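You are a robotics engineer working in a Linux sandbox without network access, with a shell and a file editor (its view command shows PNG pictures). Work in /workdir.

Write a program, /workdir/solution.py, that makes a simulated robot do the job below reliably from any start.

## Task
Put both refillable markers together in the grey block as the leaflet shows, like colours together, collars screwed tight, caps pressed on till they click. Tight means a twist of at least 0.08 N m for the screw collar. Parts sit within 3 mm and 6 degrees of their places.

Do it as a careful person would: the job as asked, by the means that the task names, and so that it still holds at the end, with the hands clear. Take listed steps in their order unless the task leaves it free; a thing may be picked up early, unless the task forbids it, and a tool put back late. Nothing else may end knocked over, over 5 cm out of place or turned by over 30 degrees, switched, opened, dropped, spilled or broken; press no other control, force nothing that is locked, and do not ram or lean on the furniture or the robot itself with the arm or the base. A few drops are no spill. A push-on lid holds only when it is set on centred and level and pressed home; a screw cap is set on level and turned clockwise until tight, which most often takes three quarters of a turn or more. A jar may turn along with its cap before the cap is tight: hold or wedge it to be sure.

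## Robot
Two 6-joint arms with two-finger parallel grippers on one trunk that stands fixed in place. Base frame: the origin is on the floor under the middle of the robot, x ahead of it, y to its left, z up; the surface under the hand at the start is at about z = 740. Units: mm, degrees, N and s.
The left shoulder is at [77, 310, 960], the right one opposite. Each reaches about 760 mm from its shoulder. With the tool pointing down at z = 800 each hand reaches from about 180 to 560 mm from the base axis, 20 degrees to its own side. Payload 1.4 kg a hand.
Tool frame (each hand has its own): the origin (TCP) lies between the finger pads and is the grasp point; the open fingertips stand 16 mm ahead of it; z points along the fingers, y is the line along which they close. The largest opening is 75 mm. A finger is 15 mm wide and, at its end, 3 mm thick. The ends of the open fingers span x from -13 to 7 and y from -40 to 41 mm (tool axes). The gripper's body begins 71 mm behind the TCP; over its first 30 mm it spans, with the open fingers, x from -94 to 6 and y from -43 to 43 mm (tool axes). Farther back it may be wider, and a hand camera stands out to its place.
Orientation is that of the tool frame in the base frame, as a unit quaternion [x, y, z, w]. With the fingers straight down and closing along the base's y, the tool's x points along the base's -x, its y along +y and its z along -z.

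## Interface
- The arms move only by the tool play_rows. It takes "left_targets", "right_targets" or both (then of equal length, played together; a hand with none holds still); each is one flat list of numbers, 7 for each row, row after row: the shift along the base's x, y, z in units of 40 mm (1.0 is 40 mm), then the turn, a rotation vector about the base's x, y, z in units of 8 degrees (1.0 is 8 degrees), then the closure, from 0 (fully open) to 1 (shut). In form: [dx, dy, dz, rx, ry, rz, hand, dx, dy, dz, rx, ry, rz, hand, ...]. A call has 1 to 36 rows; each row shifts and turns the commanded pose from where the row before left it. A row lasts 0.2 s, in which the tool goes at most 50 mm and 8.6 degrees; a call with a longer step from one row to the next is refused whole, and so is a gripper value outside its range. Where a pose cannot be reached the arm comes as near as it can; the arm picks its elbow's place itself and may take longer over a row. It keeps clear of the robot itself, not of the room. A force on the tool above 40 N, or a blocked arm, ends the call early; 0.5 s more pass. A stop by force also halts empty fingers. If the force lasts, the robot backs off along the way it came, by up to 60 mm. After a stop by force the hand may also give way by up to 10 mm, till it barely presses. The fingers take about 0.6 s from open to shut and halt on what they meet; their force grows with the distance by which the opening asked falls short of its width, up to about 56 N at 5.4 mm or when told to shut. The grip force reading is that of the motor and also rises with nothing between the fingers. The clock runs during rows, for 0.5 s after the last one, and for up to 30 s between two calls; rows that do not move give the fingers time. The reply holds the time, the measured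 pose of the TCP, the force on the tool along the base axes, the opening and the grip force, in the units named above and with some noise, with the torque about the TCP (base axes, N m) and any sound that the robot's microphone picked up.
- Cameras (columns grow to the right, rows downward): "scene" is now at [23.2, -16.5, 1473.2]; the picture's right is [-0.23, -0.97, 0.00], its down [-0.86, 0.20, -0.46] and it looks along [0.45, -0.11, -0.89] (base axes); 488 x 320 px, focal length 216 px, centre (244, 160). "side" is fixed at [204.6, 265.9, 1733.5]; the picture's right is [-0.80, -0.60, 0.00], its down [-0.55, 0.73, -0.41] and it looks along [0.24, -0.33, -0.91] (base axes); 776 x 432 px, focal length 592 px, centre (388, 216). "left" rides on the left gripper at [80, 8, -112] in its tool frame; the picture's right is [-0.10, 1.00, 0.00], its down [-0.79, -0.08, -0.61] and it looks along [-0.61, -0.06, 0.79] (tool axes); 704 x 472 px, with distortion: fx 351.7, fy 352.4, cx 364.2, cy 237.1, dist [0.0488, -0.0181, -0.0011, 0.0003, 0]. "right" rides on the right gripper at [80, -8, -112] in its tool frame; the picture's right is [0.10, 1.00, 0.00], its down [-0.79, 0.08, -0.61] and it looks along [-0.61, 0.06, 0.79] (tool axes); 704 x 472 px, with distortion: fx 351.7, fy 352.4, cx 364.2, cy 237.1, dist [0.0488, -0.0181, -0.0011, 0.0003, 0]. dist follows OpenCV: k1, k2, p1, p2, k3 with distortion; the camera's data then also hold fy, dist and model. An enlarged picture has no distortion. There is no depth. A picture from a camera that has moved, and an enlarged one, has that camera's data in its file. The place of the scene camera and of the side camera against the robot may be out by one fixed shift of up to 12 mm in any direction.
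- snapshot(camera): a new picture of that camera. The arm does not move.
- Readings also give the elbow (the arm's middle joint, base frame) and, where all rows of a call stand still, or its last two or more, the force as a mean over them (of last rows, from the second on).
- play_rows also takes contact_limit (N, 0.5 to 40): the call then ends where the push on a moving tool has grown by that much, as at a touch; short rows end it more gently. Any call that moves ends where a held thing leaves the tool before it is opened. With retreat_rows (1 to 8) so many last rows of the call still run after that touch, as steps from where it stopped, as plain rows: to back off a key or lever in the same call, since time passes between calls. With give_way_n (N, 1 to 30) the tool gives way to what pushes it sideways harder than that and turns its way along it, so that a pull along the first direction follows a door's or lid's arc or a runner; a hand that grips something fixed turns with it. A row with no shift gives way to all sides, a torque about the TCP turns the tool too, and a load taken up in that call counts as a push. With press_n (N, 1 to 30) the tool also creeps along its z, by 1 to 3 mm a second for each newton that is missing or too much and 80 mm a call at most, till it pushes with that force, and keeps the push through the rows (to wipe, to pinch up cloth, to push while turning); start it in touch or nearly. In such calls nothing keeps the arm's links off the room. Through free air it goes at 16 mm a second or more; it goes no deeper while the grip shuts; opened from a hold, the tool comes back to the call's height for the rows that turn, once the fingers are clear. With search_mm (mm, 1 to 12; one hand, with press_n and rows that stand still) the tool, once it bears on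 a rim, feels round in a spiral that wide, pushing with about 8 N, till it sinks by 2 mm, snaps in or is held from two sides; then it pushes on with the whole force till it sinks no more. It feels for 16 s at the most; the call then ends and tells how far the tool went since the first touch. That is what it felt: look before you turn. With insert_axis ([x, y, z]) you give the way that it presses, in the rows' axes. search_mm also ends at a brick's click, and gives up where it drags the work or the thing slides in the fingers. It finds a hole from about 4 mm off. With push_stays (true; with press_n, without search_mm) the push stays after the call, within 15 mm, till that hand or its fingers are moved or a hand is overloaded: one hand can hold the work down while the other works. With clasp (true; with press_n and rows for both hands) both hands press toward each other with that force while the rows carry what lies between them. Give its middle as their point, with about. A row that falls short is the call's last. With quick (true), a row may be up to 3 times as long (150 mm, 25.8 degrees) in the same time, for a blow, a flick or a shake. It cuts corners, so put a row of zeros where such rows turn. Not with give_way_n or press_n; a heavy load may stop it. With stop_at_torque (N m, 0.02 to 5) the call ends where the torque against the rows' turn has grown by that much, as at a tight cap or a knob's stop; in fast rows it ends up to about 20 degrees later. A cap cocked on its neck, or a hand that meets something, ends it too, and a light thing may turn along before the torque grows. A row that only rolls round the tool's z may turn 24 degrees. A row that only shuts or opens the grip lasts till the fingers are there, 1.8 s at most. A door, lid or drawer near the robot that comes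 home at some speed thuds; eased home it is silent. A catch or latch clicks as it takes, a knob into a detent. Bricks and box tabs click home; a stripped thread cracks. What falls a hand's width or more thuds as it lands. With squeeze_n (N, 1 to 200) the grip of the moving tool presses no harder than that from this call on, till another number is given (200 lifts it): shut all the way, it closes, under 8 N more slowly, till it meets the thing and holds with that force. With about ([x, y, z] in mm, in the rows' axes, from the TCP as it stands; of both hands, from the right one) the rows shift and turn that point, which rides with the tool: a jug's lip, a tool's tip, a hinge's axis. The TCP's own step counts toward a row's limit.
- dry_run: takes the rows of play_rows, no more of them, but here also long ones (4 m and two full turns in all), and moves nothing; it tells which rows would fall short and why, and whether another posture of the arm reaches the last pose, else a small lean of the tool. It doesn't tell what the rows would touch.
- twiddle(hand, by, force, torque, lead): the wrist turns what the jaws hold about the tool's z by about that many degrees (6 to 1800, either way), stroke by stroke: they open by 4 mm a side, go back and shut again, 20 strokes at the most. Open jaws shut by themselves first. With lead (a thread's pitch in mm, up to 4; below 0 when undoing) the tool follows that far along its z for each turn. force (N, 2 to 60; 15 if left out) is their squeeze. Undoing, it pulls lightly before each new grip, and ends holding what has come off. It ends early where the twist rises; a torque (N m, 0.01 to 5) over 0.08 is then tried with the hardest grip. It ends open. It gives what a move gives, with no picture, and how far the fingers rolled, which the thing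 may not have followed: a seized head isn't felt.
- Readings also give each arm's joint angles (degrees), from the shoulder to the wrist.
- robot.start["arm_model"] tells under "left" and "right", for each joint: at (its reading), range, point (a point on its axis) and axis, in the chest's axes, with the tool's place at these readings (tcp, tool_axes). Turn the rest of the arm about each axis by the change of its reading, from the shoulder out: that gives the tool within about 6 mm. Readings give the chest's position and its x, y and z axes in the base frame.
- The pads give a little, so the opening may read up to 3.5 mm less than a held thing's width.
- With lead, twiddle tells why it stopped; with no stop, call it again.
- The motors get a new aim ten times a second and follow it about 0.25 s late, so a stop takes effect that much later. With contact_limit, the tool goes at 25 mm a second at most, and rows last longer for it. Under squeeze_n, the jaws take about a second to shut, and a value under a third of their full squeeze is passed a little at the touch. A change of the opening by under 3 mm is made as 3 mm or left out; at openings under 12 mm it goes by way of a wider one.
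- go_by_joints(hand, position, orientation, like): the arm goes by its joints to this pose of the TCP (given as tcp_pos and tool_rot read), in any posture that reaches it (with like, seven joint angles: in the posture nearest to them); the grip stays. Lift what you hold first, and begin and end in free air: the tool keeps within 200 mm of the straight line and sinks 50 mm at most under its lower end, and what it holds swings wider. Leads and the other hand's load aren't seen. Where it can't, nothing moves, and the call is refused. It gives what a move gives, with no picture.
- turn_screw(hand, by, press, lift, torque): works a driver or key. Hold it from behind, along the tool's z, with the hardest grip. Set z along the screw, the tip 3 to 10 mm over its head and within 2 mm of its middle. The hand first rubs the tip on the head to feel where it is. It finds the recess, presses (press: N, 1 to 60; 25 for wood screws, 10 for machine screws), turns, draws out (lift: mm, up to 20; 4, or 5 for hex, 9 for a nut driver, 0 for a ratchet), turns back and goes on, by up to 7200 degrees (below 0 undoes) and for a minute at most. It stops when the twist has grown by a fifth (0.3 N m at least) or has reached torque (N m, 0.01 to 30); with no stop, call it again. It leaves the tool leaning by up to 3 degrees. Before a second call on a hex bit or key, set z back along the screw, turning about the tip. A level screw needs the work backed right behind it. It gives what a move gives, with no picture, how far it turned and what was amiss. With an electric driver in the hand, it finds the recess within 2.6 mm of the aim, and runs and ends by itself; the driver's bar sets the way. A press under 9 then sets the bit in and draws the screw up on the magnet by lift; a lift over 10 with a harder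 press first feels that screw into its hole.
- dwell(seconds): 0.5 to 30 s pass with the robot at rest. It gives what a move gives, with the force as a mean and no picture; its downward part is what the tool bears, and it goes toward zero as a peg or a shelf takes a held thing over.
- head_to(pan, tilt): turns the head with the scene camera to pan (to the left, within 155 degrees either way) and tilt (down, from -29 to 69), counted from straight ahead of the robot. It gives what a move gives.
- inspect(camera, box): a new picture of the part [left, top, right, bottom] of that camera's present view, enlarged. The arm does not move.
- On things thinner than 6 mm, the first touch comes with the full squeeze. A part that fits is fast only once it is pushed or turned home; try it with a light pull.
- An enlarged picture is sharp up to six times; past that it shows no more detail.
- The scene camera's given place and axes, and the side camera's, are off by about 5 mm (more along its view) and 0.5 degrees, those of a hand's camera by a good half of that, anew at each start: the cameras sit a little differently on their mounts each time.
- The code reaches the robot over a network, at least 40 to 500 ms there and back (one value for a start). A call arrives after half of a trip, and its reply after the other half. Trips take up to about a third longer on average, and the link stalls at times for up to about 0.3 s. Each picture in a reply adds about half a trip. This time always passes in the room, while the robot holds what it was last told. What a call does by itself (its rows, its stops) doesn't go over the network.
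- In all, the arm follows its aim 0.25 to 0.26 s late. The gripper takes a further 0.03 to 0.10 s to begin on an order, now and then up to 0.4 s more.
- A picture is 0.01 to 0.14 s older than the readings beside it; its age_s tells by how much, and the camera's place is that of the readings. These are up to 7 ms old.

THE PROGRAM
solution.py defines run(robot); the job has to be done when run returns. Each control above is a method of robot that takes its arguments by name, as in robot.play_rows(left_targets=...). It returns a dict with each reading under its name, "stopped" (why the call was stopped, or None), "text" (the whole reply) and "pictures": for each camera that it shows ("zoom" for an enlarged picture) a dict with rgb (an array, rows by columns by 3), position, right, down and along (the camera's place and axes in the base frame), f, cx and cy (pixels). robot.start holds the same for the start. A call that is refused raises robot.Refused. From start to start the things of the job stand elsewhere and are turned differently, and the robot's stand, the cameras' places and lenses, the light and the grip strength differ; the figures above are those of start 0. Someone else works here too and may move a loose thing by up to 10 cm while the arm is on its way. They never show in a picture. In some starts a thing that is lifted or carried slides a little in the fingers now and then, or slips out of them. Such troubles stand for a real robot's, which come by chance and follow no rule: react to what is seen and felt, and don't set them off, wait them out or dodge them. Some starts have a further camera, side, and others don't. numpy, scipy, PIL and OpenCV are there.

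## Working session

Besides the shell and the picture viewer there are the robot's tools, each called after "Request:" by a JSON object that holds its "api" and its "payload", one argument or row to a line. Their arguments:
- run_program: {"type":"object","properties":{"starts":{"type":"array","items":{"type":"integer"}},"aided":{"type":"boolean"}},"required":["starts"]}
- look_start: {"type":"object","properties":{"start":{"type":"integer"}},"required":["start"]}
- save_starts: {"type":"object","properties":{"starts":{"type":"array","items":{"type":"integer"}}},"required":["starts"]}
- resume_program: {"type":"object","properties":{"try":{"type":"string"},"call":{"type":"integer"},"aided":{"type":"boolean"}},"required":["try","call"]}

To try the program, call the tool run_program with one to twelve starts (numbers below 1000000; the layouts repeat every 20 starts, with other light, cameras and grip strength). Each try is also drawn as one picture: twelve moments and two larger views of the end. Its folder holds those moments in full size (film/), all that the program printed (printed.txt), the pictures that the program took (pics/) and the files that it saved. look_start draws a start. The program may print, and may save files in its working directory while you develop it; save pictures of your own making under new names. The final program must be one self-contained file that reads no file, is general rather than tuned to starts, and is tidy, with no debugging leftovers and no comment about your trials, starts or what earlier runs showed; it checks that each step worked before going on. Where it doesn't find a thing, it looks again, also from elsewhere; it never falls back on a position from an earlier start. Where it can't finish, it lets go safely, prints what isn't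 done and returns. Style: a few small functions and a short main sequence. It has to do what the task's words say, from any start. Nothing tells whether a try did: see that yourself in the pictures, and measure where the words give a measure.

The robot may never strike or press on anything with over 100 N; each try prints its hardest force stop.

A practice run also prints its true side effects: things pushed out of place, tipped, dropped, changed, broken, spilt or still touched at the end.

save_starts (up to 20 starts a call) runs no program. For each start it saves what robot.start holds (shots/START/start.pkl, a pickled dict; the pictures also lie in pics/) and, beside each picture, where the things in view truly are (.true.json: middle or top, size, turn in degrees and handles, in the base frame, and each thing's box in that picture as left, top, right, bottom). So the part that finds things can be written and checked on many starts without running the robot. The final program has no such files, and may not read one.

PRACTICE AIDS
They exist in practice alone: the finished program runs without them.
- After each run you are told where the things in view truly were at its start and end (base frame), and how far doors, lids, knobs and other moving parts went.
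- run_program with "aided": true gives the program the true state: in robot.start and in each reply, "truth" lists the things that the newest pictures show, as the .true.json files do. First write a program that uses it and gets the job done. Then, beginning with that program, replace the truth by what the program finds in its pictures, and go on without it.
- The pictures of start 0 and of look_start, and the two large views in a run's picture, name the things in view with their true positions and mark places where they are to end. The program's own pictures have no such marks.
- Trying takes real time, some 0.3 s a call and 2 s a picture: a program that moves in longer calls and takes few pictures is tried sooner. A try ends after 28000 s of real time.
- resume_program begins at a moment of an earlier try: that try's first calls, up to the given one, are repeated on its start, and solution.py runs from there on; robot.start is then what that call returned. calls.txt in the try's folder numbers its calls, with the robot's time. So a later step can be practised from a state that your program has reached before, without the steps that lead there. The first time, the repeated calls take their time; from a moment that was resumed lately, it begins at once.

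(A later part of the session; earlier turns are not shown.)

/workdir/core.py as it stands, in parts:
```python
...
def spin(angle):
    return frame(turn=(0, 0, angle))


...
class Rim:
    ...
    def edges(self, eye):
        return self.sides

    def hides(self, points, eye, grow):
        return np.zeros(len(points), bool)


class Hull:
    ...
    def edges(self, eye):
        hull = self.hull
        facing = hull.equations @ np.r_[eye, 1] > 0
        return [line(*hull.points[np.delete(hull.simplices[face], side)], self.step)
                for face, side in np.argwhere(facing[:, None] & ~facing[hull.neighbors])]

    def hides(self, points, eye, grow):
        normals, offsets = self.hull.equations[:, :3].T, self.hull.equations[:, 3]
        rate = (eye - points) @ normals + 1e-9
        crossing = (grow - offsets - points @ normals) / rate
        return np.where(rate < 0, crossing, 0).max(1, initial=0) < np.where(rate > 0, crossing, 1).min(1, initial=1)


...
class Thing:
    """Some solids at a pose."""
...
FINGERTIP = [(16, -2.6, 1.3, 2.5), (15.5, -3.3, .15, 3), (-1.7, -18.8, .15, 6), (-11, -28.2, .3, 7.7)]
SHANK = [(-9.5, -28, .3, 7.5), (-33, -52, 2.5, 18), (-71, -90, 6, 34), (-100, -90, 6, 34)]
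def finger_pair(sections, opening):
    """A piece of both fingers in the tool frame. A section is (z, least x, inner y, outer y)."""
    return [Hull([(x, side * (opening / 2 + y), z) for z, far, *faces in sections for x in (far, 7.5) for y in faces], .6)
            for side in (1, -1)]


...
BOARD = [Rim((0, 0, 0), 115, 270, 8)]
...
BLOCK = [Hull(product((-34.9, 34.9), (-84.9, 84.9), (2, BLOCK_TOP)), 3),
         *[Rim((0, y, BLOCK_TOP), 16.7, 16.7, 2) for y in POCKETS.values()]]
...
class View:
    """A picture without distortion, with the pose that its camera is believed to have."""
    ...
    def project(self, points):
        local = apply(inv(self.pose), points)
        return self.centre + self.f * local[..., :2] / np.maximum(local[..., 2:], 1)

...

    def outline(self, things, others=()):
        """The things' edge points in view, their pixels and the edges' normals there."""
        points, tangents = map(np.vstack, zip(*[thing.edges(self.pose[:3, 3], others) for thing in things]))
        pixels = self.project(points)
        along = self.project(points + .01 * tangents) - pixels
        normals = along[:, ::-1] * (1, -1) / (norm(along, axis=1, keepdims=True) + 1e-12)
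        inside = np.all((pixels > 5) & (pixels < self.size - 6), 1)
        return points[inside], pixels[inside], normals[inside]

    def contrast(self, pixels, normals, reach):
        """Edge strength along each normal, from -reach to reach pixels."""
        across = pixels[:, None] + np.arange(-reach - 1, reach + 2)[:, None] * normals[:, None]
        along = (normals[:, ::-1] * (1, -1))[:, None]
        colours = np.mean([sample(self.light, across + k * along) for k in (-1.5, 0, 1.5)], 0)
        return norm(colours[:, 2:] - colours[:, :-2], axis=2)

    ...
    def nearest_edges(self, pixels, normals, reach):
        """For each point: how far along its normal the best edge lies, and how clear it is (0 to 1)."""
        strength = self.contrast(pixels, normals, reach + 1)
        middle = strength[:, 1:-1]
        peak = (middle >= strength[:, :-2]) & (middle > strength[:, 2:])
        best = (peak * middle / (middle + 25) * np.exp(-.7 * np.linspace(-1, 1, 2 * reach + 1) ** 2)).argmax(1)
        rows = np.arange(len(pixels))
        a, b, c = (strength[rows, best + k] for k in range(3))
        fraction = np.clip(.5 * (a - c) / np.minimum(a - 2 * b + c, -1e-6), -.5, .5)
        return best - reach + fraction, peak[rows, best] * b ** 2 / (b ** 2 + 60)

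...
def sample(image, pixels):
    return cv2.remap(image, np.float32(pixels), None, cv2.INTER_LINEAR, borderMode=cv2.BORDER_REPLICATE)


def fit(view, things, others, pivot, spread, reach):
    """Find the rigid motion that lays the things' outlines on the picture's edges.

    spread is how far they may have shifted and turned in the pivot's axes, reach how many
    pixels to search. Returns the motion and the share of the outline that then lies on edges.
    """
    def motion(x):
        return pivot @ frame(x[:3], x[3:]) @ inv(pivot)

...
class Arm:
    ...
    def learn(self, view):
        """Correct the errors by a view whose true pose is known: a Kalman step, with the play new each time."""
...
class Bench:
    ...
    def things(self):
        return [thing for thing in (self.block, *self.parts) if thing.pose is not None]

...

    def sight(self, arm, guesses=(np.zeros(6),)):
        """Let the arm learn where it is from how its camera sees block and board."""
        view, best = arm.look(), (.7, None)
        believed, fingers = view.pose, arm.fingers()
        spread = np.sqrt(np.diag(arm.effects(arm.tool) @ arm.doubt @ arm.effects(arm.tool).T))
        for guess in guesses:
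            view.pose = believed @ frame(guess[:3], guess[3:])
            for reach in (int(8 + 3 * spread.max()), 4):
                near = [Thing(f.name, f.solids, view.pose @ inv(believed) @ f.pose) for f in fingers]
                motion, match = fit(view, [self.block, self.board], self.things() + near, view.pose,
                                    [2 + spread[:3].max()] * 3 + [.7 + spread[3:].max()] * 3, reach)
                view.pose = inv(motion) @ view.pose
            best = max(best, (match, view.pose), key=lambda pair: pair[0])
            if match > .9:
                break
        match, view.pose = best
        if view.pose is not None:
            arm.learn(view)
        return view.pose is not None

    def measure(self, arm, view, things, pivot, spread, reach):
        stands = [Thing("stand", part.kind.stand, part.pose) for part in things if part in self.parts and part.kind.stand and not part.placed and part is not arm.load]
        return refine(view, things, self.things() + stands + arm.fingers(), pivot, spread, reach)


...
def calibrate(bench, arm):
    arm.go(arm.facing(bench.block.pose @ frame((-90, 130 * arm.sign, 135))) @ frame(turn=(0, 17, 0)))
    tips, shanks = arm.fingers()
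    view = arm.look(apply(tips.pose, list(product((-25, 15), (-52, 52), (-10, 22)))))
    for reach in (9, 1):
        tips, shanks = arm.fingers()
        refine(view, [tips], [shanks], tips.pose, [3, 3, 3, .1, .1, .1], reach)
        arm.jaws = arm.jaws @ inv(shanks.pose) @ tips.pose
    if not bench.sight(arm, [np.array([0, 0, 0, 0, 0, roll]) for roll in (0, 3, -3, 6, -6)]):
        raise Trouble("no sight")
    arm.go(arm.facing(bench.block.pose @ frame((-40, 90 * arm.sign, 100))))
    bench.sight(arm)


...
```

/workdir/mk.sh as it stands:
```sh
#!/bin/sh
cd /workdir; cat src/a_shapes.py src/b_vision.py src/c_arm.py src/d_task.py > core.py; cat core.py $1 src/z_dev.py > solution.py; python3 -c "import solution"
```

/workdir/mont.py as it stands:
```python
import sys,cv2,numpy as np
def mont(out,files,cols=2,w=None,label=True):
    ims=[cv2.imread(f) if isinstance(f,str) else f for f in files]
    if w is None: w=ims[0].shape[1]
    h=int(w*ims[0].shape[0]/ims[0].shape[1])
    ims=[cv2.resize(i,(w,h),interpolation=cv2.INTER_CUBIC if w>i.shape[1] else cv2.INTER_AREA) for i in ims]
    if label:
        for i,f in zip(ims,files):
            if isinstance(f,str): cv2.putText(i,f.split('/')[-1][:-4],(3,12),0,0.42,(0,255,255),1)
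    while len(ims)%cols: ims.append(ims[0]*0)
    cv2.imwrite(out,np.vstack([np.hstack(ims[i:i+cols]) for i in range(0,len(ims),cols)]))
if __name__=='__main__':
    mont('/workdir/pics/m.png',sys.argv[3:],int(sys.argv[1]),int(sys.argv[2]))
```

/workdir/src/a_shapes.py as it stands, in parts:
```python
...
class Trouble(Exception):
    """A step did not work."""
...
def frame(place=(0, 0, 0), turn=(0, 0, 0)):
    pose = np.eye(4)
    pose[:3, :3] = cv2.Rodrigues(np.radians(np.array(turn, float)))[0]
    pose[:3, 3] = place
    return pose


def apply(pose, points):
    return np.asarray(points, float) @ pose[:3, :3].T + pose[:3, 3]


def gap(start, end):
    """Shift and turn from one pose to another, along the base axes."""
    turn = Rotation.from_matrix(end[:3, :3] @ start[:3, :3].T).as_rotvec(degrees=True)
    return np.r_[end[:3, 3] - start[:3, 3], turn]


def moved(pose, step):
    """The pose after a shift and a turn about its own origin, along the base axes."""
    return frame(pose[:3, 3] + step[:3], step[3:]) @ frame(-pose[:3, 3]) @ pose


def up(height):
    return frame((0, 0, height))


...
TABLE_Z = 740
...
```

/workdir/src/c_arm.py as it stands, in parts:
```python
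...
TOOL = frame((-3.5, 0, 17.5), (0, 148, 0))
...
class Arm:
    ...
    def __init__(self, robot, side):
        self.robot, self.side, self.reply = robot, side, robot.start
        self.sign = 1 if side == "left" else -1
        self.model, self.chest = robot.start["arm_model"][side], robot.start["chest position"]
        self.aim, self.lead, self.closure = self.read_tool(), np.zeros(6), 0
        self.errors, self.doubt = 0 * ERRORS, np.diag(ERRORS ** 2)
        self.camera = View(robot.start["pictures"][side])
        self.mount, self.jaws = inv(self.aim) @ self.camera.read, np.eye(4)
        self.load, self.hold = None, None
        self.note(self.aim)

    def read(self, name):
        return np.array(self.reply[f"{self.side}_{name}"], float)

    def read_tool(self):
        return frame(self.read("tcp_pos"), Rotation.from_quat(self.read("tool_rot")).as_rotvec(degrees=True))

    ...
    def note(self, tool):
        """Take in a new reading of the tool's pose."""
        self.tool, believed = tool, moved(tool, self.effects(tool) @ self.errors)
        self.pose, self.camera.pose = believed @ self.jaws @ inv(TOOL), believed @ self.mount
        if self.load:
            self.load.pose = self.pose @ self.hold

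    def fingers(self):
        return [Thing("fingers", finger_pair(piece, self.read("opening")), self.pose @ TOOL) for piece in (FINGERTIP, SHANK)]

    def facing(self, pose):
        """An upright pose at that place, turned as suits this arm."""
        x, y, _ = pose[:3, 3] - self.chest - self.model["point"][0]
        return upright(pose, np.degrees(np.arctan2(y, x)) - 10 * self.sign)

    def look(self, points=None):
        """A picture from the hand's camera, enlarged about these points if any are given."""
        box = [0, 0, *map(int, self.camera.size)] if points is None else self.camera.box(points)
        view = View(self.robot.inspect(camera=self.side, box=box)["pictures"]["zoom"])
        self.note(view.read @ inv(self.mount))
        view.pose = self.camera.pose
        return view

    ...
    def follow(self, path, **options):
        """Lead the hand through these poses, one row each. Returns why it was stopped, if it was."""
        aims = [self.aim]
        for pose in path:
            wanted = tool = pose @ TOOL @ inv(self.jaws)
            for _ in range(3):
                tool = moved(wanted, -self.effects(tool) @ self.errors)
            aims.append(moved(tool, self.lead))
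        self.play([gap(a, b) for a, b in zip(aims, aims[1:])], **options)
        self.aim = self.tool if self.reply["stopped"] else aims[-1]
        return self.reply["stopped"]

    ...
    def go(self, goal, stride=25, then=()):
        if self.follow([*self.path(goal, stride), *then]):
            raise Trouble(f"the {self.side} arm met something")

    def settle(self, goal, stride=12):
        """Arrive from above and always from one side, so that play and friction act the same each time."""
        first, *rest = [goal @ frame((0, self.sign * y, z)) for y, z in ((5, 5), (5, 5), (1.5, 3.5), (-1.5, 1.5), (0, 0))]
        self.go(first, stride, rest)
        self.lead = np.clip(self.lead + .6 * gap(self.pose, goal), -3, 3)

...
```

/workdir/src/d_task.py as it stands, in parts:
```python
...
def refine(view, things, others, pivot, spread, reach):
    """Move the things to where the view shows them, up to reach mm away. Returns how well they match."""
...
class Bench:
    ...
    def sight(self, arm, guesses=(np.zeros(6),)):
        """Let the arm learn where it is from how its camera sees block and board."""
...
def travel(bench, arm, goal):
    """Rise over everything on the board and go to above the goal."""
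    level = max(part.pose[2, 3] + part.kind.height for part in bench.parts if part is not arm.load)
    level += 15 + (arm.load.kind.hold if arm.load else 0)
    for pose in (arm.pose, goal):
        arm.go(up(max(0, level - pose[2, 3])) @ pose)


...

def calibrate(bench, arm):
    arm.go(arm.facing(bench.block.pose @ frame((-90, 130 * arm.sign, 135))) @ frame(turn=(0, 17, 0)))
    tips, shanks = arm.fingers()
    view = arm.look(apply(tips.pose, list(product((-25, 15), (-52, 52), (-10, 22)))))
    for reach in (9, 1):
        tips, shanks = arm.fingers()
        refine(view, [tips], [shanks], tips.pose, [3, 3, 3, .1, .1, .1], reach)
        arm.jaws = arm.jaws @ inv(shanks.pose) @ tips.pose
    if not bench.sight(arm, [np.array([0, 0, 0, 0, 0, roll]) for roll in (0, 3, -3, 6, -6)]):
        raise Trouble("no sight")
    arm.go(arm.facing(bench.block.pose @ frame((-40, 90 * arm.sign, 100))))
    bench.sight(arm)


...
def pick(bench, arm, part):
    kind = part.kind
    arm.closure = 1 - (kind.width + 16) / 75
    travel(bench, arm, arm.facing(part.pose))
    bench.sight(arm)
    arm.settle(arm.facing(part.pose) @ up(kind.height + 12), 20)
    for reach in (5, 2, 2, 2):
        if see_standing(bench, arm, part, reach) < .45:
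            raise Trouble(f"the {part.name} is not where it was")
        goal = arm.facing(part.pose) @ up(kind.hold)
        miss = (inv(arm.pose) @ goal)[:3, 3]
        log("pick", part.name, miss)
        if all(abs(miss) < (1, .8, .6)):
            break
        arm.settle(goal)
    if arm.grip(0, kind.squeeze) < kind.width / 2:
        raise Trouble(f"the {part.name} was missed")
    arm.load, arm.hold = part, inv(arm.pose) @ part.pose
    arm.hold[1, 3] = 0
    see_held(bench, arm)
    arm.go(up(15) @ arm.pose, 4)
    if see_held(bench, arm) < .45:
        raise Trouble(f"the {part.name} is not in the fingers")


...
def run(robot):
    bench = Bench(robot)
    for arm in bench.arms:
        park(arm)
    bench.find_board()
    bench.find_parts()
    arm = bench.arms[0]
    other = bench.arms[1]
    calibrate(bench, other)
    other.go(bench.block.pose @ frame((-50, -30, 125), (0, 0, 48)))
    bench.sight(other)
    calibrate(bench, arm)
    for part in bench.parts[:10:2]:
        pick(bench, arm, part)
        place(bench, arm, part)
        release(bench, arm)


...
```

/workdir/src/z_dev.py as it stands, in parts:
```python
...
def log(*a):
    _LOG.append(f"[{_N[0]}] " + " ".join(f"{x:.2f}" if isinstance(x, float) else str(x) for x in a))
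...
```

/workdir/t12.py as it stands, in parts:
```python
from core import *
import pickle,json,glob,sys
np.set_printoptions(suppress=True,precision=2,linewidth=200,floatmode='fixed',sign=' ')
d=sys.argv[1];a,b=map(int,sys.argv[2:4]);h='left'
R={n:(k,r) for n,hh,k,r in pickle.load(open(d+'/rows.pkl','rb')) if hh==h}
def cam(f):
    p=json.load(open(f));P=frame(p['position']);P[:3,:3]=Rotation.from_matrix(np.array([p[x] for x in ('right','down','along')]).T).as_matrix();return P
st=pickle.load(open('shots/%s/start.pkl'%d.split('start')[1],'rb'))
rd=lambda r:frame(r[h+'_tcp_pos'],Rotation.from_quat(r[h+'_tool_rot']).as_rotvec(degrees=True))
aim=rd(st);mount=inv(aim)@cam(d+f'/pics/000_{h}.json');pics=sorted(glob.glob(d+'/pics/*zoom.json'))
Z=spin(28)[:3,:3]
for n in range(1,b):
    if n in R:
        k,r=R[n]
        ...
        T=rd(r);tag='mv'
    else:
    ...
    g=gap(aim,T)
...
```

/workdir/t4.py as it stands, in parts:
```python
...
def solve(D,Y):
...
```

```bash
cd /workdir && grep -v "     [lr] \|fit block" runs/008_start3/log.txt | cut -c1-130 | sed 's/ at \[.*//' | head -120
```

```text
[5]   fit board+ q 0.98 d [-1.93  3.44  8.61  0.22 -0.52  0.55]
[9]   fit fingers q 0.52 d [ 0.8   0.24 -0.27 -0.   -0.   -0.02]
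[9]   fit fingers q 0.52 d [ 0.8   0.24 -0.26 -0.   -0.   -0.02]
[16]   fit fingers q 0.75 d [-0.4  -0.74 -2.8   0.04 -0.01 -0.04]
[16]   fit fingers q 0.76 d [-0.4  -0.74 -2.79  0.04 -0.01 -0.04]
[24]   fit orange_barrel q 0.85 d [ 0.17  0.49  0.72  0.18 -0.1   0.25]
[24] pick orange barrel [  1.24   0.64 -50.2 ]
[26]   fit orange_barrel q 0.81 d [ 0.56 -0.38 -0.1   0.07 -0.03 -0.33]
[26] pick orange barrel [ 0.22  0.04 -0.41]
[28]   fit orange_barrel q 0.77 d [ 0.04  1.06 -0.46  0.04 -0.03  0.38]
[28] hold [ 0.09  0.79 -0.36  0.39 -0.04 26.64]
[30]   fit orange_barrel q 0.82 d [ 0.01  0.01  0.01 -0.01 -0.03 -0.08]
[30] hold [ 0.1   0.8  -0.36  0.38 -0.07 26.57]
[35]   fit orange_barrel q 0.83 d [ 0.12  0.01 -0.08  0.02  0.14  0.06]
[35] hold [ 0.21  0.81 -0.43  0.42  0.06 26.62]
[36] line orange barrel [ 1.12 -2.93 -7.07 -0.31 -0.3   0.21]
[38]   fit orange_barrel q 0.82 d [ 0.07 -0.03 -0.03 -0.02  0.   -0.06]
[38] hold [ 0.28  0.77 -0.47  0.41  0.06 26.57]
[39] line orange barrel [-1.64 -3.3  -5.71 -0.21 -0.06  0.01]
[41]   fit orange_barrel q 0.81 d [-0.17  0.05  0.1  -0.01 -0.04 -0.05]
[41] hold [ 0.12  0.82 -0.37  0.39  0.03 26.52]
[42] line orange barrel [-1.56 -3.02 -8.62 -0.15 -0.05 -0.13]
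[44]   fit orange_barrel q 0.81 d [-0.05  0.02  0.03 -0.02 -0.03  0.01]
[44] hold [ 0.07  0.84 -0.33  0.37  0.01 26.53]
[45] line orange barrel [-0.74 -4.42 -7.91 -0.06  0.11 -0.03]
[47]   fit orange_barrel q 0.80 d [ 0.06 -0.01 -0.03 -0.    0.    0.03]
[47] hold [ 0.13  0.83 -0.36  0.36  0.01 26.56]
[48] line orange barrel [-0.42 -5.03 -9.27 -0.1  -0.06  0.06]
[50]   fit orange_barrel q 0.77 d [-1.45  0.43 -0.86 -0.1   0.09 -0.  ]
[50]   fit fingers q 0.88 d [-0.86 -0.06 -3.    0.   -0.02 -0.  ]
[50] cross 1.00 0.77 [ 3.05 -5.05 -9.47] own [  1.55  -5.25 -10.52]
[52]   fit orange_barrel q 0.75 d [-0.07 -0.03  0.03  0.02 -0.02 -0.12]
[52] hold [ 0.06  0.79 -0.33  0.38 -0.02 26.44]
[52] down orange barrel [ 0.57  5.41 14.41  0.07 -0.04 -0.36]
[60]   fit orange_ball q 0.68 d [-0.75  1.01 -0.46  0.   -0.    0.  ]
[60] pick orange ball [ -0.49  -3.7  -33.81]
[62]   fit orange_ball q 0.84 d [ 0.36  0.   -0.17 -0.    0.    0.  ]
[62] pick orange ball [  1.58  -4.1  -12.3 ]
[64]   fit orange_ball q 0.81 d [ 0.14 -0.42 -0.15 -0.    0.    0.  ]
[64] pick orange ball [  1.6   -4.58 -12.08]
[66]   fit orange_ball q 0.85 d [ 0.14 -0.36 -0.17 -0.    0.    0.  ]
[66] pick orange ball [  1.22  -4.15 -12.73]
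[68] Traceback (most recent call last):
  File "solution.py", line 754, in run
    try: _run(_Robot(robot))
         ~~~~^^^^^^^^^^^^^^^
  File "solution.py", line 699, in run
    pick(bench, arm, part)
    ~~~~^^^^^^^^^^^^^^^^^^
  File "solution.py", line 625, in pick
    raise Trouble(f"the {part.name} was missed")
<run_path>.Trouble: the orange ball was missed
```

```bash
cd /workdir && grep "     [lr] \|fit block" runs/008_start3/log.txt | cut -c1-190 | sed -n '17,42p'; python3 t12.py runs/008_start3 20 52 | grep mv
```

```text
[18]      l 4 [ 39.3 -39.1 -48.2  -7.5 -14.6  -7.1]  t 22.50 F [0.4, -0.2, 0.9] M [0.01, 0.03, 0.02] op 75.00 0.00  
[19]   fit block+ q 0.98 d [-0.75 -0.01  1.21 -0.02  0.07  0.2 ] at [408.94 171.26 923.9 ]
[19]   fit block+ q 0.98 d [-0.   -0.02  0.01 -0.   -0.    0.  ] at [408.1  173.8  924.83]
[20]      l 1 [-0.4 -0.   1.5  0.2 -0.2  0.2]  t 24.60 F [0.4, -0.2, 1.1] M [0.04, -0.01, 0.0] op 47.90 0.00  
[21]      l 5 [110.1  42.3  -3.9  -0.    0.1   8.4]  t 26.40 F [-8.9, 2.5, -0.2] M [-0.02, -0.03, -0.02] op 47.90 0.00  
[22]   fit block+ q 1.00 d [ 0.57  0.57 -1.19 -0.13  0.11  0.06] at [507.44 205.83 922.6 ]
[22]   fit block+ q 1.00 d [-0.    0.02 -0.01  0.    0.    0.  ] at [508.48 204.01 920.67]
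[23]      l 5 [-0.2  1.1 -1.7 -0.  -0.2  0.1]  t 28.80 F [-0.3, 0.3, -1.2] M [-0.01, 0.0, 0.01] op 47.90 0.00  
[25]      l 8 [  0.5   0.4 -50.2  -0.   -0.1   0.2]  t 31.70 F [-2.6, -0.2, 0.2] M [-0.03, 0.0, 0.02] op 47.90 0.20  
[27]      l 2 [0. 0. 0. 0. 0. 0.] {'squeeze_n': 20} t 34.60 F [0.3, -0.1, 2.4] M [0.08, 0.05, 0.0] op 31.40 16.20  
[29]      l 4 [-0.2 -0.5 15.  -0.1 -0.   0. ]  t 38.70 F [6.9, -1.4, -2.2] M [0.01, 0.05, -0.01] op 31.40 15.80  
[31]      l 4 [-0.2  0.  83.3  0.2 -0.  -0. ]  t 42.10 F [-7.6, 2.5, -1.9] M [0.02, -0.05, -0.01] op 31.40 15.40  
[32]      l 5 [-70.3 -89.7   0.1  -0.3  -0.1  -0.1]  t 44.40 F [-4.2, 2.8, -0.6] M [-0.04, -0.02, 0.0] op 31.40 16.20  
[33]      l 8 [ -0.2   0.1 -67.7  -0.   -0.   -0. ]  t 48.60 F [3.2, -2.6, -0.9] M [-0.01, -0.01, 0.0] op 31.40 16.00  
[34]   fit block+ q 0.96 d [ 0.69  1.13 -0.1  -0.07  0.22 -0.06] at [439.25 116.15 903.42]
[34]   fit block+ q 0.96 d [ 0.01  0.02 -0.    0.01 -0.   -0.  ] at [438.08 115.39 901.19]
[36]   fit block+ q 0.96 d [-0.89  0.41  0.1   0.04  0.02 -0.  ] at [437.56 113.64 902.37]
[36]   fit block+ q 0.96 d [-0.03  0.01 -0.01  0.    0.01  0.  ] at [438.07 115.41 901.76]
[37]      l 5 [ 0.3 -1.6 -6.  -0.2 -0.2  0.1]  t 52.90 F [5.4, -3.9, -1.5] M [-0.01, 0.03, 0.02] op 31.40 16.20  
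[39]   fit block+ q 0.94 d [-0.87 -0.19  0.11  0.05  0.01  0.1 ] at [439.3  114.06 899.47]
[39]   fit block+ q 0.94 d [-0.03 -0.01 -0.01 -0.    0.01  0.  ] at [440.1  115.56 899.99]
[40]      l 5 [-0.8 -1.8 -1.1 -0.   0.1  0. ]  t 55.80 F [-4.5, 1.9, -0.7] M [-0.04, -0.03, -0.05] op 31.40 15.60  
[42]   fit block+ q 0.96 d [-0.31  0.24  0.28  0.04  0.06  0.04] at [440.12 114.08 902.96]
[42]   fit block+ q 0.96 d [-0.    0.01  0.    0.    0.    0.  ] at [439.84 114.96 902.74]
[43]      l 5 [-0.7 -0.3 -0.1 -0.1 -0.1 -0.1]  t 59.10 F [-5.4, 2.7, -0.5] M [-0.01, -0.04, 0.03] op 31.40 16.00  
[45]   fit block+ q 0.94 d [-0.38  0.15 -0.21  0.06  0.08  0.05] at [438.41 116.09 902.05]
20 mv [ 397.41  316.00  864.69] [ 0.20  0.17 -0.19] [-0.00 -0.06  0.12]
21 mv [ 474.77  405.03  860.76] [ 0.04  0.90 -0.16] [ 0.16 -0.34 -0.15]
23 mv [ 474.07  405.88  859.03] [-0.73 -0.17 -0.23] [-0.07  0.13 -0.33]
25 mv [ 474.30  406.49  808.85] [ 0.22 -0.04 -0.05] [-0.16  0.22  0.01]
27 mv [ 474.30  406.49  808.85] [ 0.13  0.14 -0.35] [-0.11 -0.00  0.02]
29 mv [ 474.36  405.94  823.81] [-0.97 -0.55 -0.81] [ 0.06  0.18 -0.06]
31 mv [ 474.16  405.84  907.12] [-0.26  0.50 -1.22] [-0.10  0.22 -0.02]
32 mv [ 454.16  293.63  907.25] [-0.92 -0.31 -1.75] [ 0.13  0.53  0.04]
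33 mv [ 453.96  293.64  839.55] [-0.96  2.72  3.85] [-0.10  0.23 -0.18]
37 mv [ 454.96  292.35  833.55] [-1.30  4.03  6.85] [ 0.07  0.19 -0.17]
40 mv [ 455.09  290.36  832.45] [-0.85  5.98 11.45] [ 0.10  0.41  0.09]
43 mv [ 454.61  289.81  832.36] [-1.25  8.21 11.24] [-0.02  0.21  0.11]
46 mv [ 453.78  289.36  832.34] [-1.54  8.19 10.86] [-0.07  0.20 -0.03]
49 mv [ 453.55  289.87  832.02] [-1.12  9.02 11.48] [-0.05  0.12 -0.13]
51 mv [ 453.08  289.63  814.97] [-0.45  8.91 17.43] [ 0.06  0.08 -0.19]
```

```bash
cd /workdir && python3 - <<'E'
s=open('src/c_arm.py').read()
s=s.replace("self.aim, self.lead, self.closure = self.read_tool(), np.zeros(6), 0","self.aim, self.closure = self.read_tool(), 0").replace("aims.append(moved(tool, self.lead))","aims.append(tool)")
s=s.replace("self.lead = np.clip(self.lead + .6 * gap(self.pose, goal), -3, 3)","self.aim = moved(self.aim, .6 * gap(goal, self.pose))")
s=s.replace('''    def settle(self''','''    def fly(self, goal):
        """Move through free air, where a large miss means that the command is not where it was thought to be."""
        for _ in range(3):
            self.go(goal)
            if norm(gap(self.aim, self.tool)) < 4.5:
                return
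            self.aim = self.tool

    def settle(self''')
open('src/c_arm.py','w').write(s)
s=open('src/d_task.py').read()
s=s.replace("arm.go(up(max(0","arm.fly(up(max(0")
a=s.index("def calibrate");b=s.index("    if not bench.sight(arm, [np")
s=s[:a]+'''def find_fingers(arm):
    """Measure where the fingers are against the hand's camera, over one background after another."""
    best = .45
    for place in ((280, 200, 110), (340, 130, 110), (330, 300, 150)):
        arm.fly(frame(np.multiply(place, (1, arm.sign, 1)) + (0, 0, TABLE_Z), (0, 30, 0)))
        view = arm.look(apply(arm.pose @ TOOL, list(product((-25, 15), (-52, 52), (-10, 22)))))
        tips, shanks = arm.fingers()
        for reach in (9, 1):
            match = refine(view, [tips], [shanks], tips.pose, [3, 3, 3, .1, .1, .1], reach)
            shanks.pose = tips.pose
        if match > best:
            best, arm.jaws = match, arm.jaws @ inv(arm.pose @ TOOL) @ tips.pose
            arm.note(arm.tool)
        if best > .8:
            return


def calibrate(bench, arm):
    find_fingers(arm)
    arm.fly(arm.facing(bench.block.pose @ frame((-90, 130 * arm.sign, 135))) @ frame(turn=(0, 17, 0)))
'''+s[b:]
s=s.replace("        arm.settle(goal)\n\n\ndef place","        arm.settle(goal)\n    if norm(miss) > 2:\n        raise Trouble('not lined up')\n\n\ndef place")
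s=s.replace("frame((-50, -30, 125), (0, 0, 48))","frame((-85, -65, 140), (0, 0, 52))")
open('src/d_task.py','w').write(s)
E
./mk.sh; cat > lg.sh <<'E'
#!/bin/sh
# lg.sh RUN FROM TO [exclude]
awk -v a=$2 -v b=$3 '{n=substr($1,2)+0} (n>=a&&n<=b)||$1!~/^\[/' /workdir/runs/$1*/log.txt | grep -v "${4:-     [lr] \|fit block}" | sed 's/ at \[.*//; s/  */ /g; s/orange/o/g; s/blue/b/g' | cut -c1-190
E
chmod +x lg.sh
```

```text
(no output)
```

Request:
{"api": "run_program", "payload": {
  "starts": [3],
  "aided": true
}}

```text
start 3: the program ran to its end; ended at 20 s after 15 calls; force stops 0; side effects: none; picture: runs/009_start3/film.png
truly, at the start (base frame, mm): marker barrel middle [610.0, 135.0, 792.0], turned -90.0 degrees; mixing ball middle [470.0, 230.0, 760.0], turned -90.0 degrees; paint valve middle [470.0, 130.0, 765.0], turned -90.0 degrees; foam ring middle [535.0, 205.0, 755.0], turned -90.0 degrees; felt nib middle [470.0, 180.0, 767.0], turned -90.0 degrees; marker barrel middle [610.0, -135.0, 792.0], turned -90.0 degrees; mixing ball middle [470.0, -230.0, 760.0], turned -90.0 degrees; paint valve middle [470.0, -130.0, 765.0], turned -90.0 degrees; foam ring middle [535.0, -205.0, 755.0], turned -90.0 degrees; felt nib middle [470.0, -180.0, 767.0], turned -90.0 degrees; screw collar middle [537.0, 135.0, 771.0], turned -90.0 degrees; marker cap middle [610.0, 210.0, 782.0], turned -90.0 degrees; screw collar middle [537.0, -135.0, 771.0], turned -90.0 degrees; marker cap middle [610.0, -210.0, 782.0], turned -90.0 degrees
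truly, at the end (base frame, mm): marker barrel middle [610.0, 135.0, 792.0], turned -90.0 degrees; mixing ball middle [470.0, 230.0, 760.0], turned -90.0 degrees; paint valve middle [470.0, 130.0, 765.0], turned -90.0 degrees; foam ring middle [535.0, 205.0, 755.0], turned -90.0 degrees; felt nib middle [470.0, 180.0, 767.0], turned -90.0 degrees; marker barrel middle [610.0, -135.0, 792.0], turned -90.0 degrees; mixing ball middle [470.0, -230.0, 760.0], turned -90.0 degrees; paint valve middle [470.0, -130.0, 765.0], turned -90.0 degrees; foam ring middle [535.0, -205.0, 755.0], turned -90.0 degrees; felt nib middle [470.0, -180.0, 767.0], turned -90.0 degrees; screw collar middle [537.0, 135.0, 771.0], turned -90.0 degrees; marker cap middle [610.0, 210.0, 782.0], turned -90.0 degrees; screw collar middle [537.0, -135.0, 771.0], turned -90.0 degrees; marker cap middle [610.0, -210.0, 782.0], turned -90.0 degrees; filling block middle [540.0, 0.0, 762.0], turned -90.0 degrees; marker ware board middle [540.0, 0.0, 749.0], turned -90.0 degrees
Traceback (most recent call last):
  File "solution.py", line 776, in run
    try: _run(_Robot(robot))
         ~~~~^^^^^^^^^^^^^^^
  File "solution.py", line 716, in run
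    calibrate(bench, other)
    ~~~~~~~~~^^^^^^^^^^^^^^
  File "solution.py", line 604, in calibrate
    raise Trouble("no sight")
<run_path>.Trouble: no sight
```

```bash
cd /workdir && ./lg.sh 009 0 999 | head -130
```

```text
[5] fit board+ q 0.98 d [-1.93 3.44 8.61 0.22 -0.52 0.55]
[9] fit fingers q 0.47 d [-0. -0.13 1.38 -0. -0.01 -0.04]
[9] fit fingers q 0.47 d [-0. -0.01 0.03 -0. -0.01 -0.04]
[11] fit fingers q 0.49 d [-1.14 3.47 2.09 0. 0. -0.01]
[11] fit fingers q 0.56 d [ 0.05 0.01 -0.35 0. -0. 0.01]
[13] fit fingers q 0.50 d [ 0.17 -0.06 -0.45 -0.01 0. 0.04]
[13] fit fingers q 0.50 d [ 0.08 -0.03 -0.08 -0.01 0. 0.04]
[15] Traceback (most recent call last):
 File "solution.py", line 776, in run
 try: _run(_Robot(robot))
 ~~~~^^^^^^^^^^^^^^^
 File "solution.py", line 716, in run
 calibrate(bench, other)
 ~~~~~~~~~^^^^^^^^^^^^^^
 File "solution.py", line 604, in calibrate
 raise Trouble("no sight")
<run_path>.Trouble: no sight
```

```bash
cd /workdir && ./lg.sh 009 8 15 fingers | head -20; python3 mont.py 2 600 runs/009_start3/o009.jpg runs/009_start3/o011.jpg runs/009_start3/o013.jpg runs/009_start3/o015.jpg
```

```text
[8] r 7 [-40.8 130. -90.6 -0.1 30. -0. ] t 11.10 F [0.6, -0.7, 0.2] M [0.01, 0.01, 0.0] op 75.00 0.00 
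[10] r 4 [59.9 70.1 1.4 -0. 0. -0.1] t 13.20 F [-3.7, -3.0, -0.8] M [0.03, -0.03, 0.01] op 75.00 0.00 
[12] r 8 [ -11.1 -173.5 41.7 0. -0. 0. ] t 16.10 F [2.7, 0.1, -0.7] M [-0.05, 0.02, -0.08] op 75.00 0.10 
[14] r 9 [128.5 173.1 4.1 3.8 -12.6 33.1] t 19.20 F [-4.9, -1.4, -1.6] M [-0.02, -0.03, 0.02] op 75.00 0.00 
[15] fit block+ q 0.53 d [16.92 -6.1 7.65 -0.39 2.56 1.88]
[15] fit block+ q 0.59 d [16.09 7.57 0.58 1.21 -2.53 -0.03]
[15] fit block+ q 0.39 d [-28.9 1.93 -2.66 -5.25 -2.84 1.2 ]
[15] fit block+ q 0.45 d [-5.14 31.74 -6.43 4.94 1.75 2.89]
[15] fit block+ q 0.61 d [32.93 1.42 8.82 0.8 -0.02 -1.17]
[15] fit block+ q 0.59 d [-0.08 -0.05 0.03 -0.01 0.01 0.01]
[15] fit block+ q 0.29 d [-21.57 -22.17 3.24 -8.44 -6.21 -0.61]
[15] fit block+ q 0.36 d [-6.49 1.7 11.68 0.14 0.91 0.74]
[15] fit block+ q 0.39 d [36.94 19.57 8.05 2.53 1.22 -1.39]
[15] fit block+ q 0.56 d [11.58 -7.56 10.43 -1.68 -1.17 -2.8 ]
[15] Traceback (most recent call last):
 File "solution.py", line 776, in run
 try: _run(_Robot(robot))
 ~~~~^^^^^^^^^^^^^^^
 File "solution.py", line 716, in run
 calibrate(bench, other)
```

View /workdir/pics/m.png

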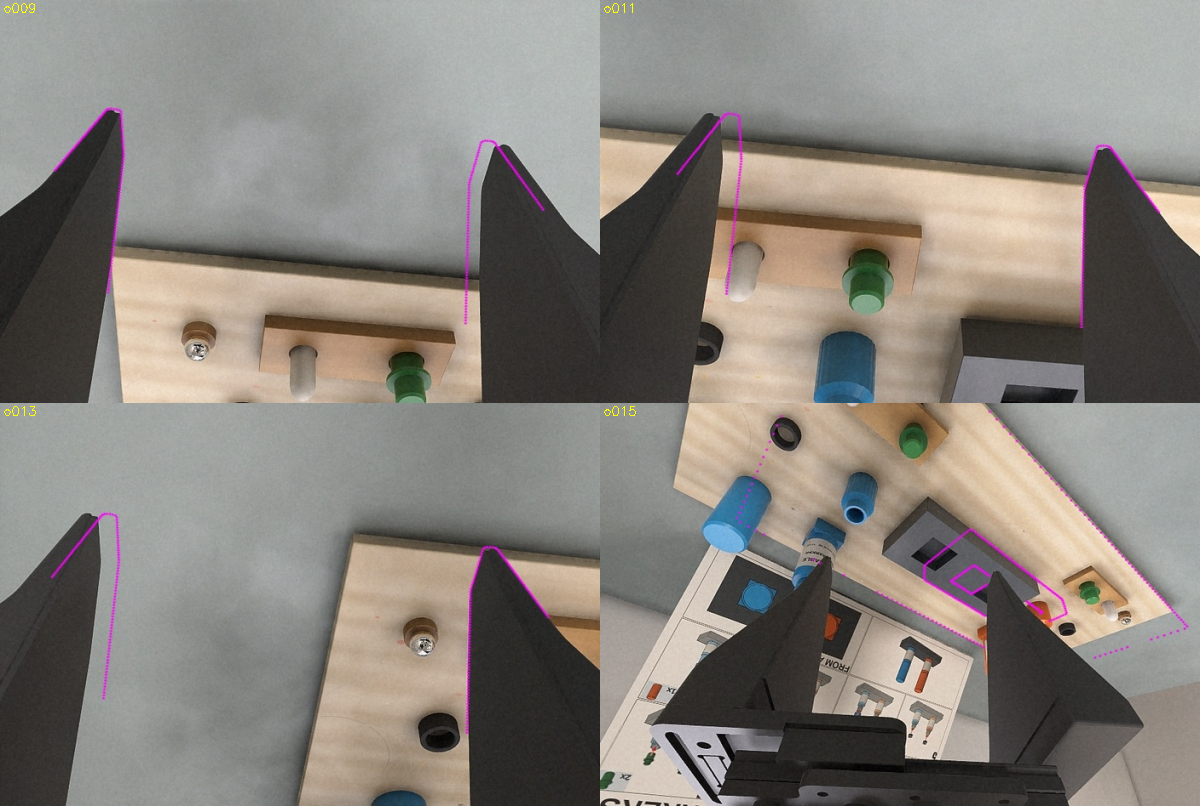

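```bash
cd /workdir && python3 - <<'E'
s=open('src/b_vision.py').read()
a=s.index("    def contrast(");b=s.index("        middle = strength")
s=s[:a]+'''    def edge_field(self, blur):
        """For each pixel, how clear an edge it lies on, as a vector at twice the angle of the edge's normal."""
        dx, dy = (cv2.Sobel(self.light, cv2.CV_32F, *order) / 4 for order in ((1, 0), (0, 1)))
        field = np.dstack([(dx * dx - dy * dy).sum(2), (2 * dx * dy).sum(2)])
        field = cv2.GaussianBlur(field / ((dx * dx + dy * dy).sum(2) + 300)[..., None], (0, 0), blur)
        field[[0, -1]] = field[:, [0, -1]] = 0
        return field

    def nearest_edges(self, pixels, normals, reach):
        """For each point: how far along its normal the best edge lies, and how clear it is (0 to 1)."""
        across = pixels[:, None] + np.arange(-reach - 2, reach + 3)[:, None] * normals[:, None]
        along = (normals[:, ::-1] * (1, -1))[:, None]
        colours = np.mean([sample(self.light, across + k * along) for k in (-1.5, 0, 1.5)], 0)
        strength = norm(colours[:, 2:] - colours[:, :-2], axis=2)
'''+s[b:]
a=s.index("def fit(")
s=s[:a]+'''def scores(field, outlines, normals):
    """How well each of some outlines, all with these normals, lies on edges."""
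    angle = 2 * np.arctan2(normals[:, 1], normals[:, 0])
    found = sample(field, outlines)
    return (found[..., 0] @ np.cos(angle) + found[..., 1] @ np.sin(angle)) / len(normals)


def rough_fit(view, points, normals, motion, spread, reach):
    """The pixels of an outline under the best of many likely motions, each tried at every shift within reach."""
    stride = 1 + reach / 12
    field, some = view.edge_field(.6 * stride + .5), slice(None, None, 1 + len(points) // 160)
    shifts = np.mgrid[-reach:reach + .1:stride, -reach:reach + .1:stride].reshape(2, -1).T[:, None]
    best = -1, None
    for draw in (np.zeros(6), *np.random.default_rng(0).normal(0, 1.2, (60, 6))):
        pixels = view.project(apply(motion(draw * spread), points))
        pixels -= (pixels - view.project(points)).mean(0)
        found = scores(field, pixels[some] + shifts, normals[some]) * (1 - .004 * draw @ draw)
        if found.max() > best[0]:
            best = found.max(), pixels + shifts[found.argmax()]
    return best[1]


def fit(view, things, others, pivot, spread, reach):
    """Find the rigid motion that lays the things' outlines on the picture's edges.

    spread is how far they may have shifted and turned in the pivot's axes, reach how many
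    pixels to search. Returns the motion and the share of the outline that then lies on edges.
    """
    def motion(x):
        return pivot @ frame(x[:3], x[3:]) @ inv(pivot)

    x, stiffness = np.zeros(6), 1 / np.square(spread)
    others = [other for other in others if other not in things]
    for window in (None, 9, 7, 5, 3, 2, 2):
        trial = [Thing(thing.name, thing.solids, motion(x) @ thing.pose) for thing in things]
        points, pixels, normals = view.outline(trial, others + trial)
        if len(points) < 15:
            return np.eye(4), 0.
        if window:
            offsets, clarity = view.nearest_edges(pixels, normals, window)
        else:
            offsets, clarity = ((rough_fit(view, points, normals, motion, spread, reach) - pixels) * normals).sum(1), 1.
        points = apply(inv(motion(x)), points)
        slopes = np.stack([((view.project(apply(motion(x + d), points)) - pixels) * normals).sum(1) / .01
                           for d in .01 * np.eye(6)], 1)
        step = np.zeros(6)
        for scale in (1, .6, .4, .3, .3):
            weighted = slopes.T * clarity / (1 + ((offsets - slopes @ step) / (scale * (window or 1000))) ** 2) ** 2
            step = solve(weighted @ slopes + np.diag(stiffness), weighted @ offsets - stiffness * x)
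        x += step
    return motion(x), np.mean((clarity > .3) & (abs(offsets - slopes @ step) < 1.2))


def search(view, thing, centre, span, step, yaws=(0,), colour=None, others=()):
    """Slide a thing over a level area; return the best score of its outline and the pose there."""
    places = apply(centre, np.mgrid[-span[0]:span[0] + .1:step, -span[1]:span[1] + .1:step, 0:1].reshape(3, -1).T)
    if colour:
        name, height = colour
        places = places[view.colours(places + (0, 0, height)) == name]
    for other in others:
        places = places[~other.hides(places + (0, 0, 8), view.pose[:3, 3], 1)]
    field, best = view.edge_field(.3), (0., centre)
    for yaw in yaws:
        pose = centre @ spin(yaw)
        points, _, normals = view.outline([Thing(thing.name, thing.solids, pose)], margin=-np.inf)
        points, normals = points[::1 + len(points) // 90], normals[::1 + len(points) // 90]
        for first in range(0, len(places), 2000):
            shifts = places[first:first + 2000] - centre[:3, 3]
            found = scores(field, view.project(points + shifts[:, None]), normals)
            if found.max() > best[0]:
                best = found.max(), frame(shifts[found.argmax()]) @ pose
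    return best
'''
s=s.replace("def outline(self, things, others=()):","def outline(self, things, others=(), margin=5):").replace("(pixels > 5) & (pixels < self.size - 6)","(pixels > margin) & (pixels < self.size - 1 - margin)")
open('src/b_vision.py','w').write(s)
s=open('src/d_task.py').read()
a=s.index("    def sight(");b=s.index("    def measure(")
s=s[:a]+'''    def sight(self, arm):
        """Let the arm learn where it is from how its camera sees block and board."""
        view, fingers = arm.look(), arm.fingers()
        effects = arm.effects(arm.tool)
        doubt = np.sqrt(np.diag(effects @ arm.doubt @ effects.T)[3:].max())
        scene = [Thing(thing.name, thing.solids, thing.pose) for thing in (self.board, *self.things())]
        for turn in (doubt + .4, .3 * doubt + .4):
            motion, match = fit(view, scene[:2], scene + fingers, view.pose, [4 * turn] * 3 + [turn] * 3, 22 * turn)
            for thing in scene:
                thing.pose = motion @ thing.pose
        if match > .75:
            view.pose = self.board.pose @ inv(scene[0].pose) @ view.pose
            arm.learn(view)
        return match > .75

'''+s[b:]
s=s.replace("    if not bench.sight(arm, [np.array([0, 0, 0, 0, 0, roll]) for roll in (0, 3, -3, 6, -6)]):","    if not bench.sight(arm):")
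s=s.replace("    arm.fly(arm.facing(bench.block.pose @ frame((-90, 130 * arm.sign, 135)))","    arm.closure = .8\n    arm.fly(arm.facing(bench.block.pose @ frame((-65, 80 * arm.sign, 135)))")
open('src/d_task.py','w').write(s)
E
./mk.sh; sed -i 's/fit block/fit board/' lg.sh; cat > t14.py <<'E'
from core import *
import pickle,time
class A: pass
for run in (3,8,10):
  L=pickle.load(open(f'runs/004_start{run}/log.pkl','rb'))
  for hand in ('left','right'):
    Q=[];t=time.time()
    for i,(tag,cam,box,r,rd) in enumerate(L):
        if tag!='c' or cam!=hand or len(Q)>11: continue
        view=View(r['pictures']['zoom']);T=frame(rd[hand+'_tcp_pos'],Rotation.from_quat(rd[hand+'_tool_rot']).as_rotvec(degrees=True))
        fingers=[Thing('',finger_pair(p,75),T) for p in (FINGERTIP,SHANK)]
        P=frame(np.array((540,0,750))+np.random.default_rng(i).normal(0,7,3));scene=[Thing('',BOARD,P),Thing('',BLOCK,P)];doubt=3.5
        for turn in (doubt + .4, .3 * doubt + .4):
            motion, match = fit(view, scene[:2], scene + fingers, view.pose, [4 * turn] * 3 + [turn] * 3, 22 * turn)
            for thing in scene: thing.pose = motion @ thing.pose
        Q.append(round(match*100))
    print(run,hand,Q,(time.time()-t)/len(Q))
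E
python3 t14.py
```

```text
3 left [99, 97, 96, 93, 95, 93, 95, 91, 95, 94, 64, 92] 0.14828083912531534
3 right [98, 98, 94, 95, 94, 95, 95, 96, 95, 93, 59, 92] 0.15453553199768066
8 left [98, 97, 96, 98, 96, 96, 95, 96, 95, 93, 46, 93] 0.152336855729421
8 right [96, 98, 96, 96, 94, 94, 96, 96, 96, 92, 60, 93] 0.1521298090616862
10 left [98, 96, 94, 96, 94, 95, 95, 94, 94, 94, 54, 92] 0.14769816398620605
10 right [95, 97, 95, 94, 96, 95, 96, 88, 94, 93, 73, 94] 0.1430984934171041
```

Request:
{"api": "run_program", "payload": {
  "starts": [3],
  "aided": true
}}

```text
start 3: the program ran to its end; ended at 44 s after 34 calls; force stops 0; side effects: pen barrel0 is still touched; picture: runs/010_start3/film.png
truly, at the start (base frame, mm): marker barrel middle [610.0, 135.0, 792.0], turned -90.0 degrees; mixing ball middle [470.0, 230.0, 760.0], turned -90.0 degrees; paint valve middle [470.0, 130.0, 765.0], turned -90.0 degrees; foam ring middle [535.0, 205.0, 755.0], turned -90.0 degrees; felt nib middle [470.0, 180.0, 767.0], turned -90.0 degrees; marker barrel middle [610.0, -135.0, 792.0], turned -90.0 degrees; mixing ball middle [470.0, -230.0, 760.0], turned -90.0 degrees; paint valve middle [470.0, -130.0, 765.0], turned -90.0 degrees; foam ring middle [535.0, -205.0, 755.0], turned -90.0 degrees; felt nib middle [470.0, -180.0, 767.0], turned -90.0 degrees; screw collar middle [537.0, 135.0, 771.0], turned -90.0 degrees; marker cap middle [610.0, 210.0, 782.0], turned -90.0 degrees; screw collar middle [537.0, -135.0, 771.0], turned -90.0 degrees; marker cap middle [610.0, -210.0, 782.0], turned -90.0 degrees
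truly, at the end (base frame, mm): marker barrel middle [609.0, 135.0, 792.0], turned -92.0 degrees; mixing ball middle [470.0, 230.0, 760.0], turned -90.0 degrees; paint valve middle [470.0, 130.0, 765.0], turned -90.0 degrees; foam ring middle [535.0, 205.0, 755.0], turned -90.0 degrees; felt nib middle [470.0, 180.0, 767.0], turned -90.0 degrees; marker barrel middle [610.0, -135.0, 792.0], turned -90.0 degrees; mixing ball middle [470.0, -230.0, 760.0], turned -90.0 degrees; paint valve middle [470.0, -130.0, 765.0], turned -90.0 degrees; foam ring middle [535.0, -205.0, 755.0], turned -90.0 degrees; felt nib middle [470.0, -180.0, 767.0], turned -90.0 degrees; screw collar middle [537.0, 135.0, 771.0], turned -90.0 degrees; marker cap middle [610.0, 210.0, 782.0], turned -90.0 degrees; screw collar middle [537.0, -135.0, 771.0], turned -90.0 degrees; marker cap middle [610.0, -210.0, 782.0], turned -90.0 degrees; filling block middle [540.0, 0.0, 762.0], turned -90.0 degrees; marker ware board middle [540.0, 0.0, 749.0], turned -90.0 degrees
Traceback (most recent call last):
  File "solution.py", line 782, in run
    try: _run(_Robot(robot))
         ~~~~^^^^^^^^^^^^^^^
  File "solution.py", line 727, in run
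    pick(bench, arm, part)
    ~~~~^^^^^^^^^^^^^^^^^^
  File "solution.py", line 657, in pick
    raise Trouble(f"the {part.name} is not in the fingers")
<run_path>.Trouble: the orange barrel is not in the fingers
```

```bash
cd /workdir && ./lg.sh 010 0 999 | head -130
```

```text
[9] fit fingers q 0.87 d [ 2.57 0.97 -3.55 -0.03 -0.02 0.01]
[9] fit fingers q 0.88 d [-0. -0. -0.01 -0.01 -0.01 0. ]
[17] fit fingers q 0.87 d [-0.31 -0.76 -2.81 0.01 -0.02 -0.03]
[17] fit fingers q 0.88 d [ 0.01 -0.01 -0. -0.01 -0.03 -0.01]
[26] fit o_barrel q 0.86 d [ 0.64 0.43 1.14 0.12 -0.08 0.27]
[26] pick o barrel [ 0.71 0.36 -49.4 ]
[28] fit o_barrel q 0.81 d [ 0.17 -0.49 -0.41 0.08 -0.06 -0.42]
[28] pick o barrel [ 0.29 -0.5 -2.05]
[30] fit o_barrel q 0.80 d [ 0.08 -0.36 0.05 0.02 -0. 0.05]
[30] pick o barrel [0.48 0.49 0.38]
[32] fit o_barrel q 0.80 d [0.21 0.21 0.5 0.03 0.05 0.06]
[32] hold [-0.46 0.07 0.13 0.25 0.12 26.65]
[34] fit o_barrel q 0.34 d [-3.73 -0.63 5. 1.49 -4.66 8.03]
[34] hold [-0.46 0.07 0.13 0.25 0.12 26.65]
[34] Traceback (most recent call last):
 File "solution.py", line 782, in run
 try: _run(_Robot(robot))
 ~~~~^^^^^^^^^^^^^^^
 File "solution.py", line 727, in run
 pick(bench, arm, part)
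 ~~~~^^^^^^^^^^^^^^^^^^
 File "solution.py", line 657, in pick
 raise Trouble(f"the {part.name} is not in the fingers")
<run_path>.Trouble: the o barrel is not in the fingers
```

```bash
cd /workdir && ./lg.sh 010 29 33 xx | head -7; python3 mont.py 2 500 runs/010_start3/o032.jpg runs/010_start3/o034.jpg
```

```text
[29] l 5 [-0. -0.5 -1.6 -0. 0.1 0. ] t 38.10 F [0.3, 0.5, 0.2] M [-0.02, 0.02, -0.01] op 47.90 0.10 
[30] fit o_barrel q 0.80 d [ 0.08 -0.36 0.05 0.02 -0. 0.05]
[30] pick o barrel [0.48 0.49 0.38]
[31] l 2 [0. 0. 0. 0. 0. 0.] {'squeeze_n': 20} t 41.40 F [6.9, -1.9, 2.8] M [-0.03, 0.1, -0.01] op 31.40 15.90 
[32] fit o_barrel q 0.80 d [0.21 0.21 0.5 0.03 0.05 0.06]
[32] hold [-0.46 0.07 0.13 0.25 0.12 26.65]
[33] l 4 [ 0.8 0.1 15.7 -0.1 -0.1 -0. ] t 43.50 F [0.9, -0.4, -1.3] M [-0.03, -0.03, 0.03] op 32.20 0.10 
```

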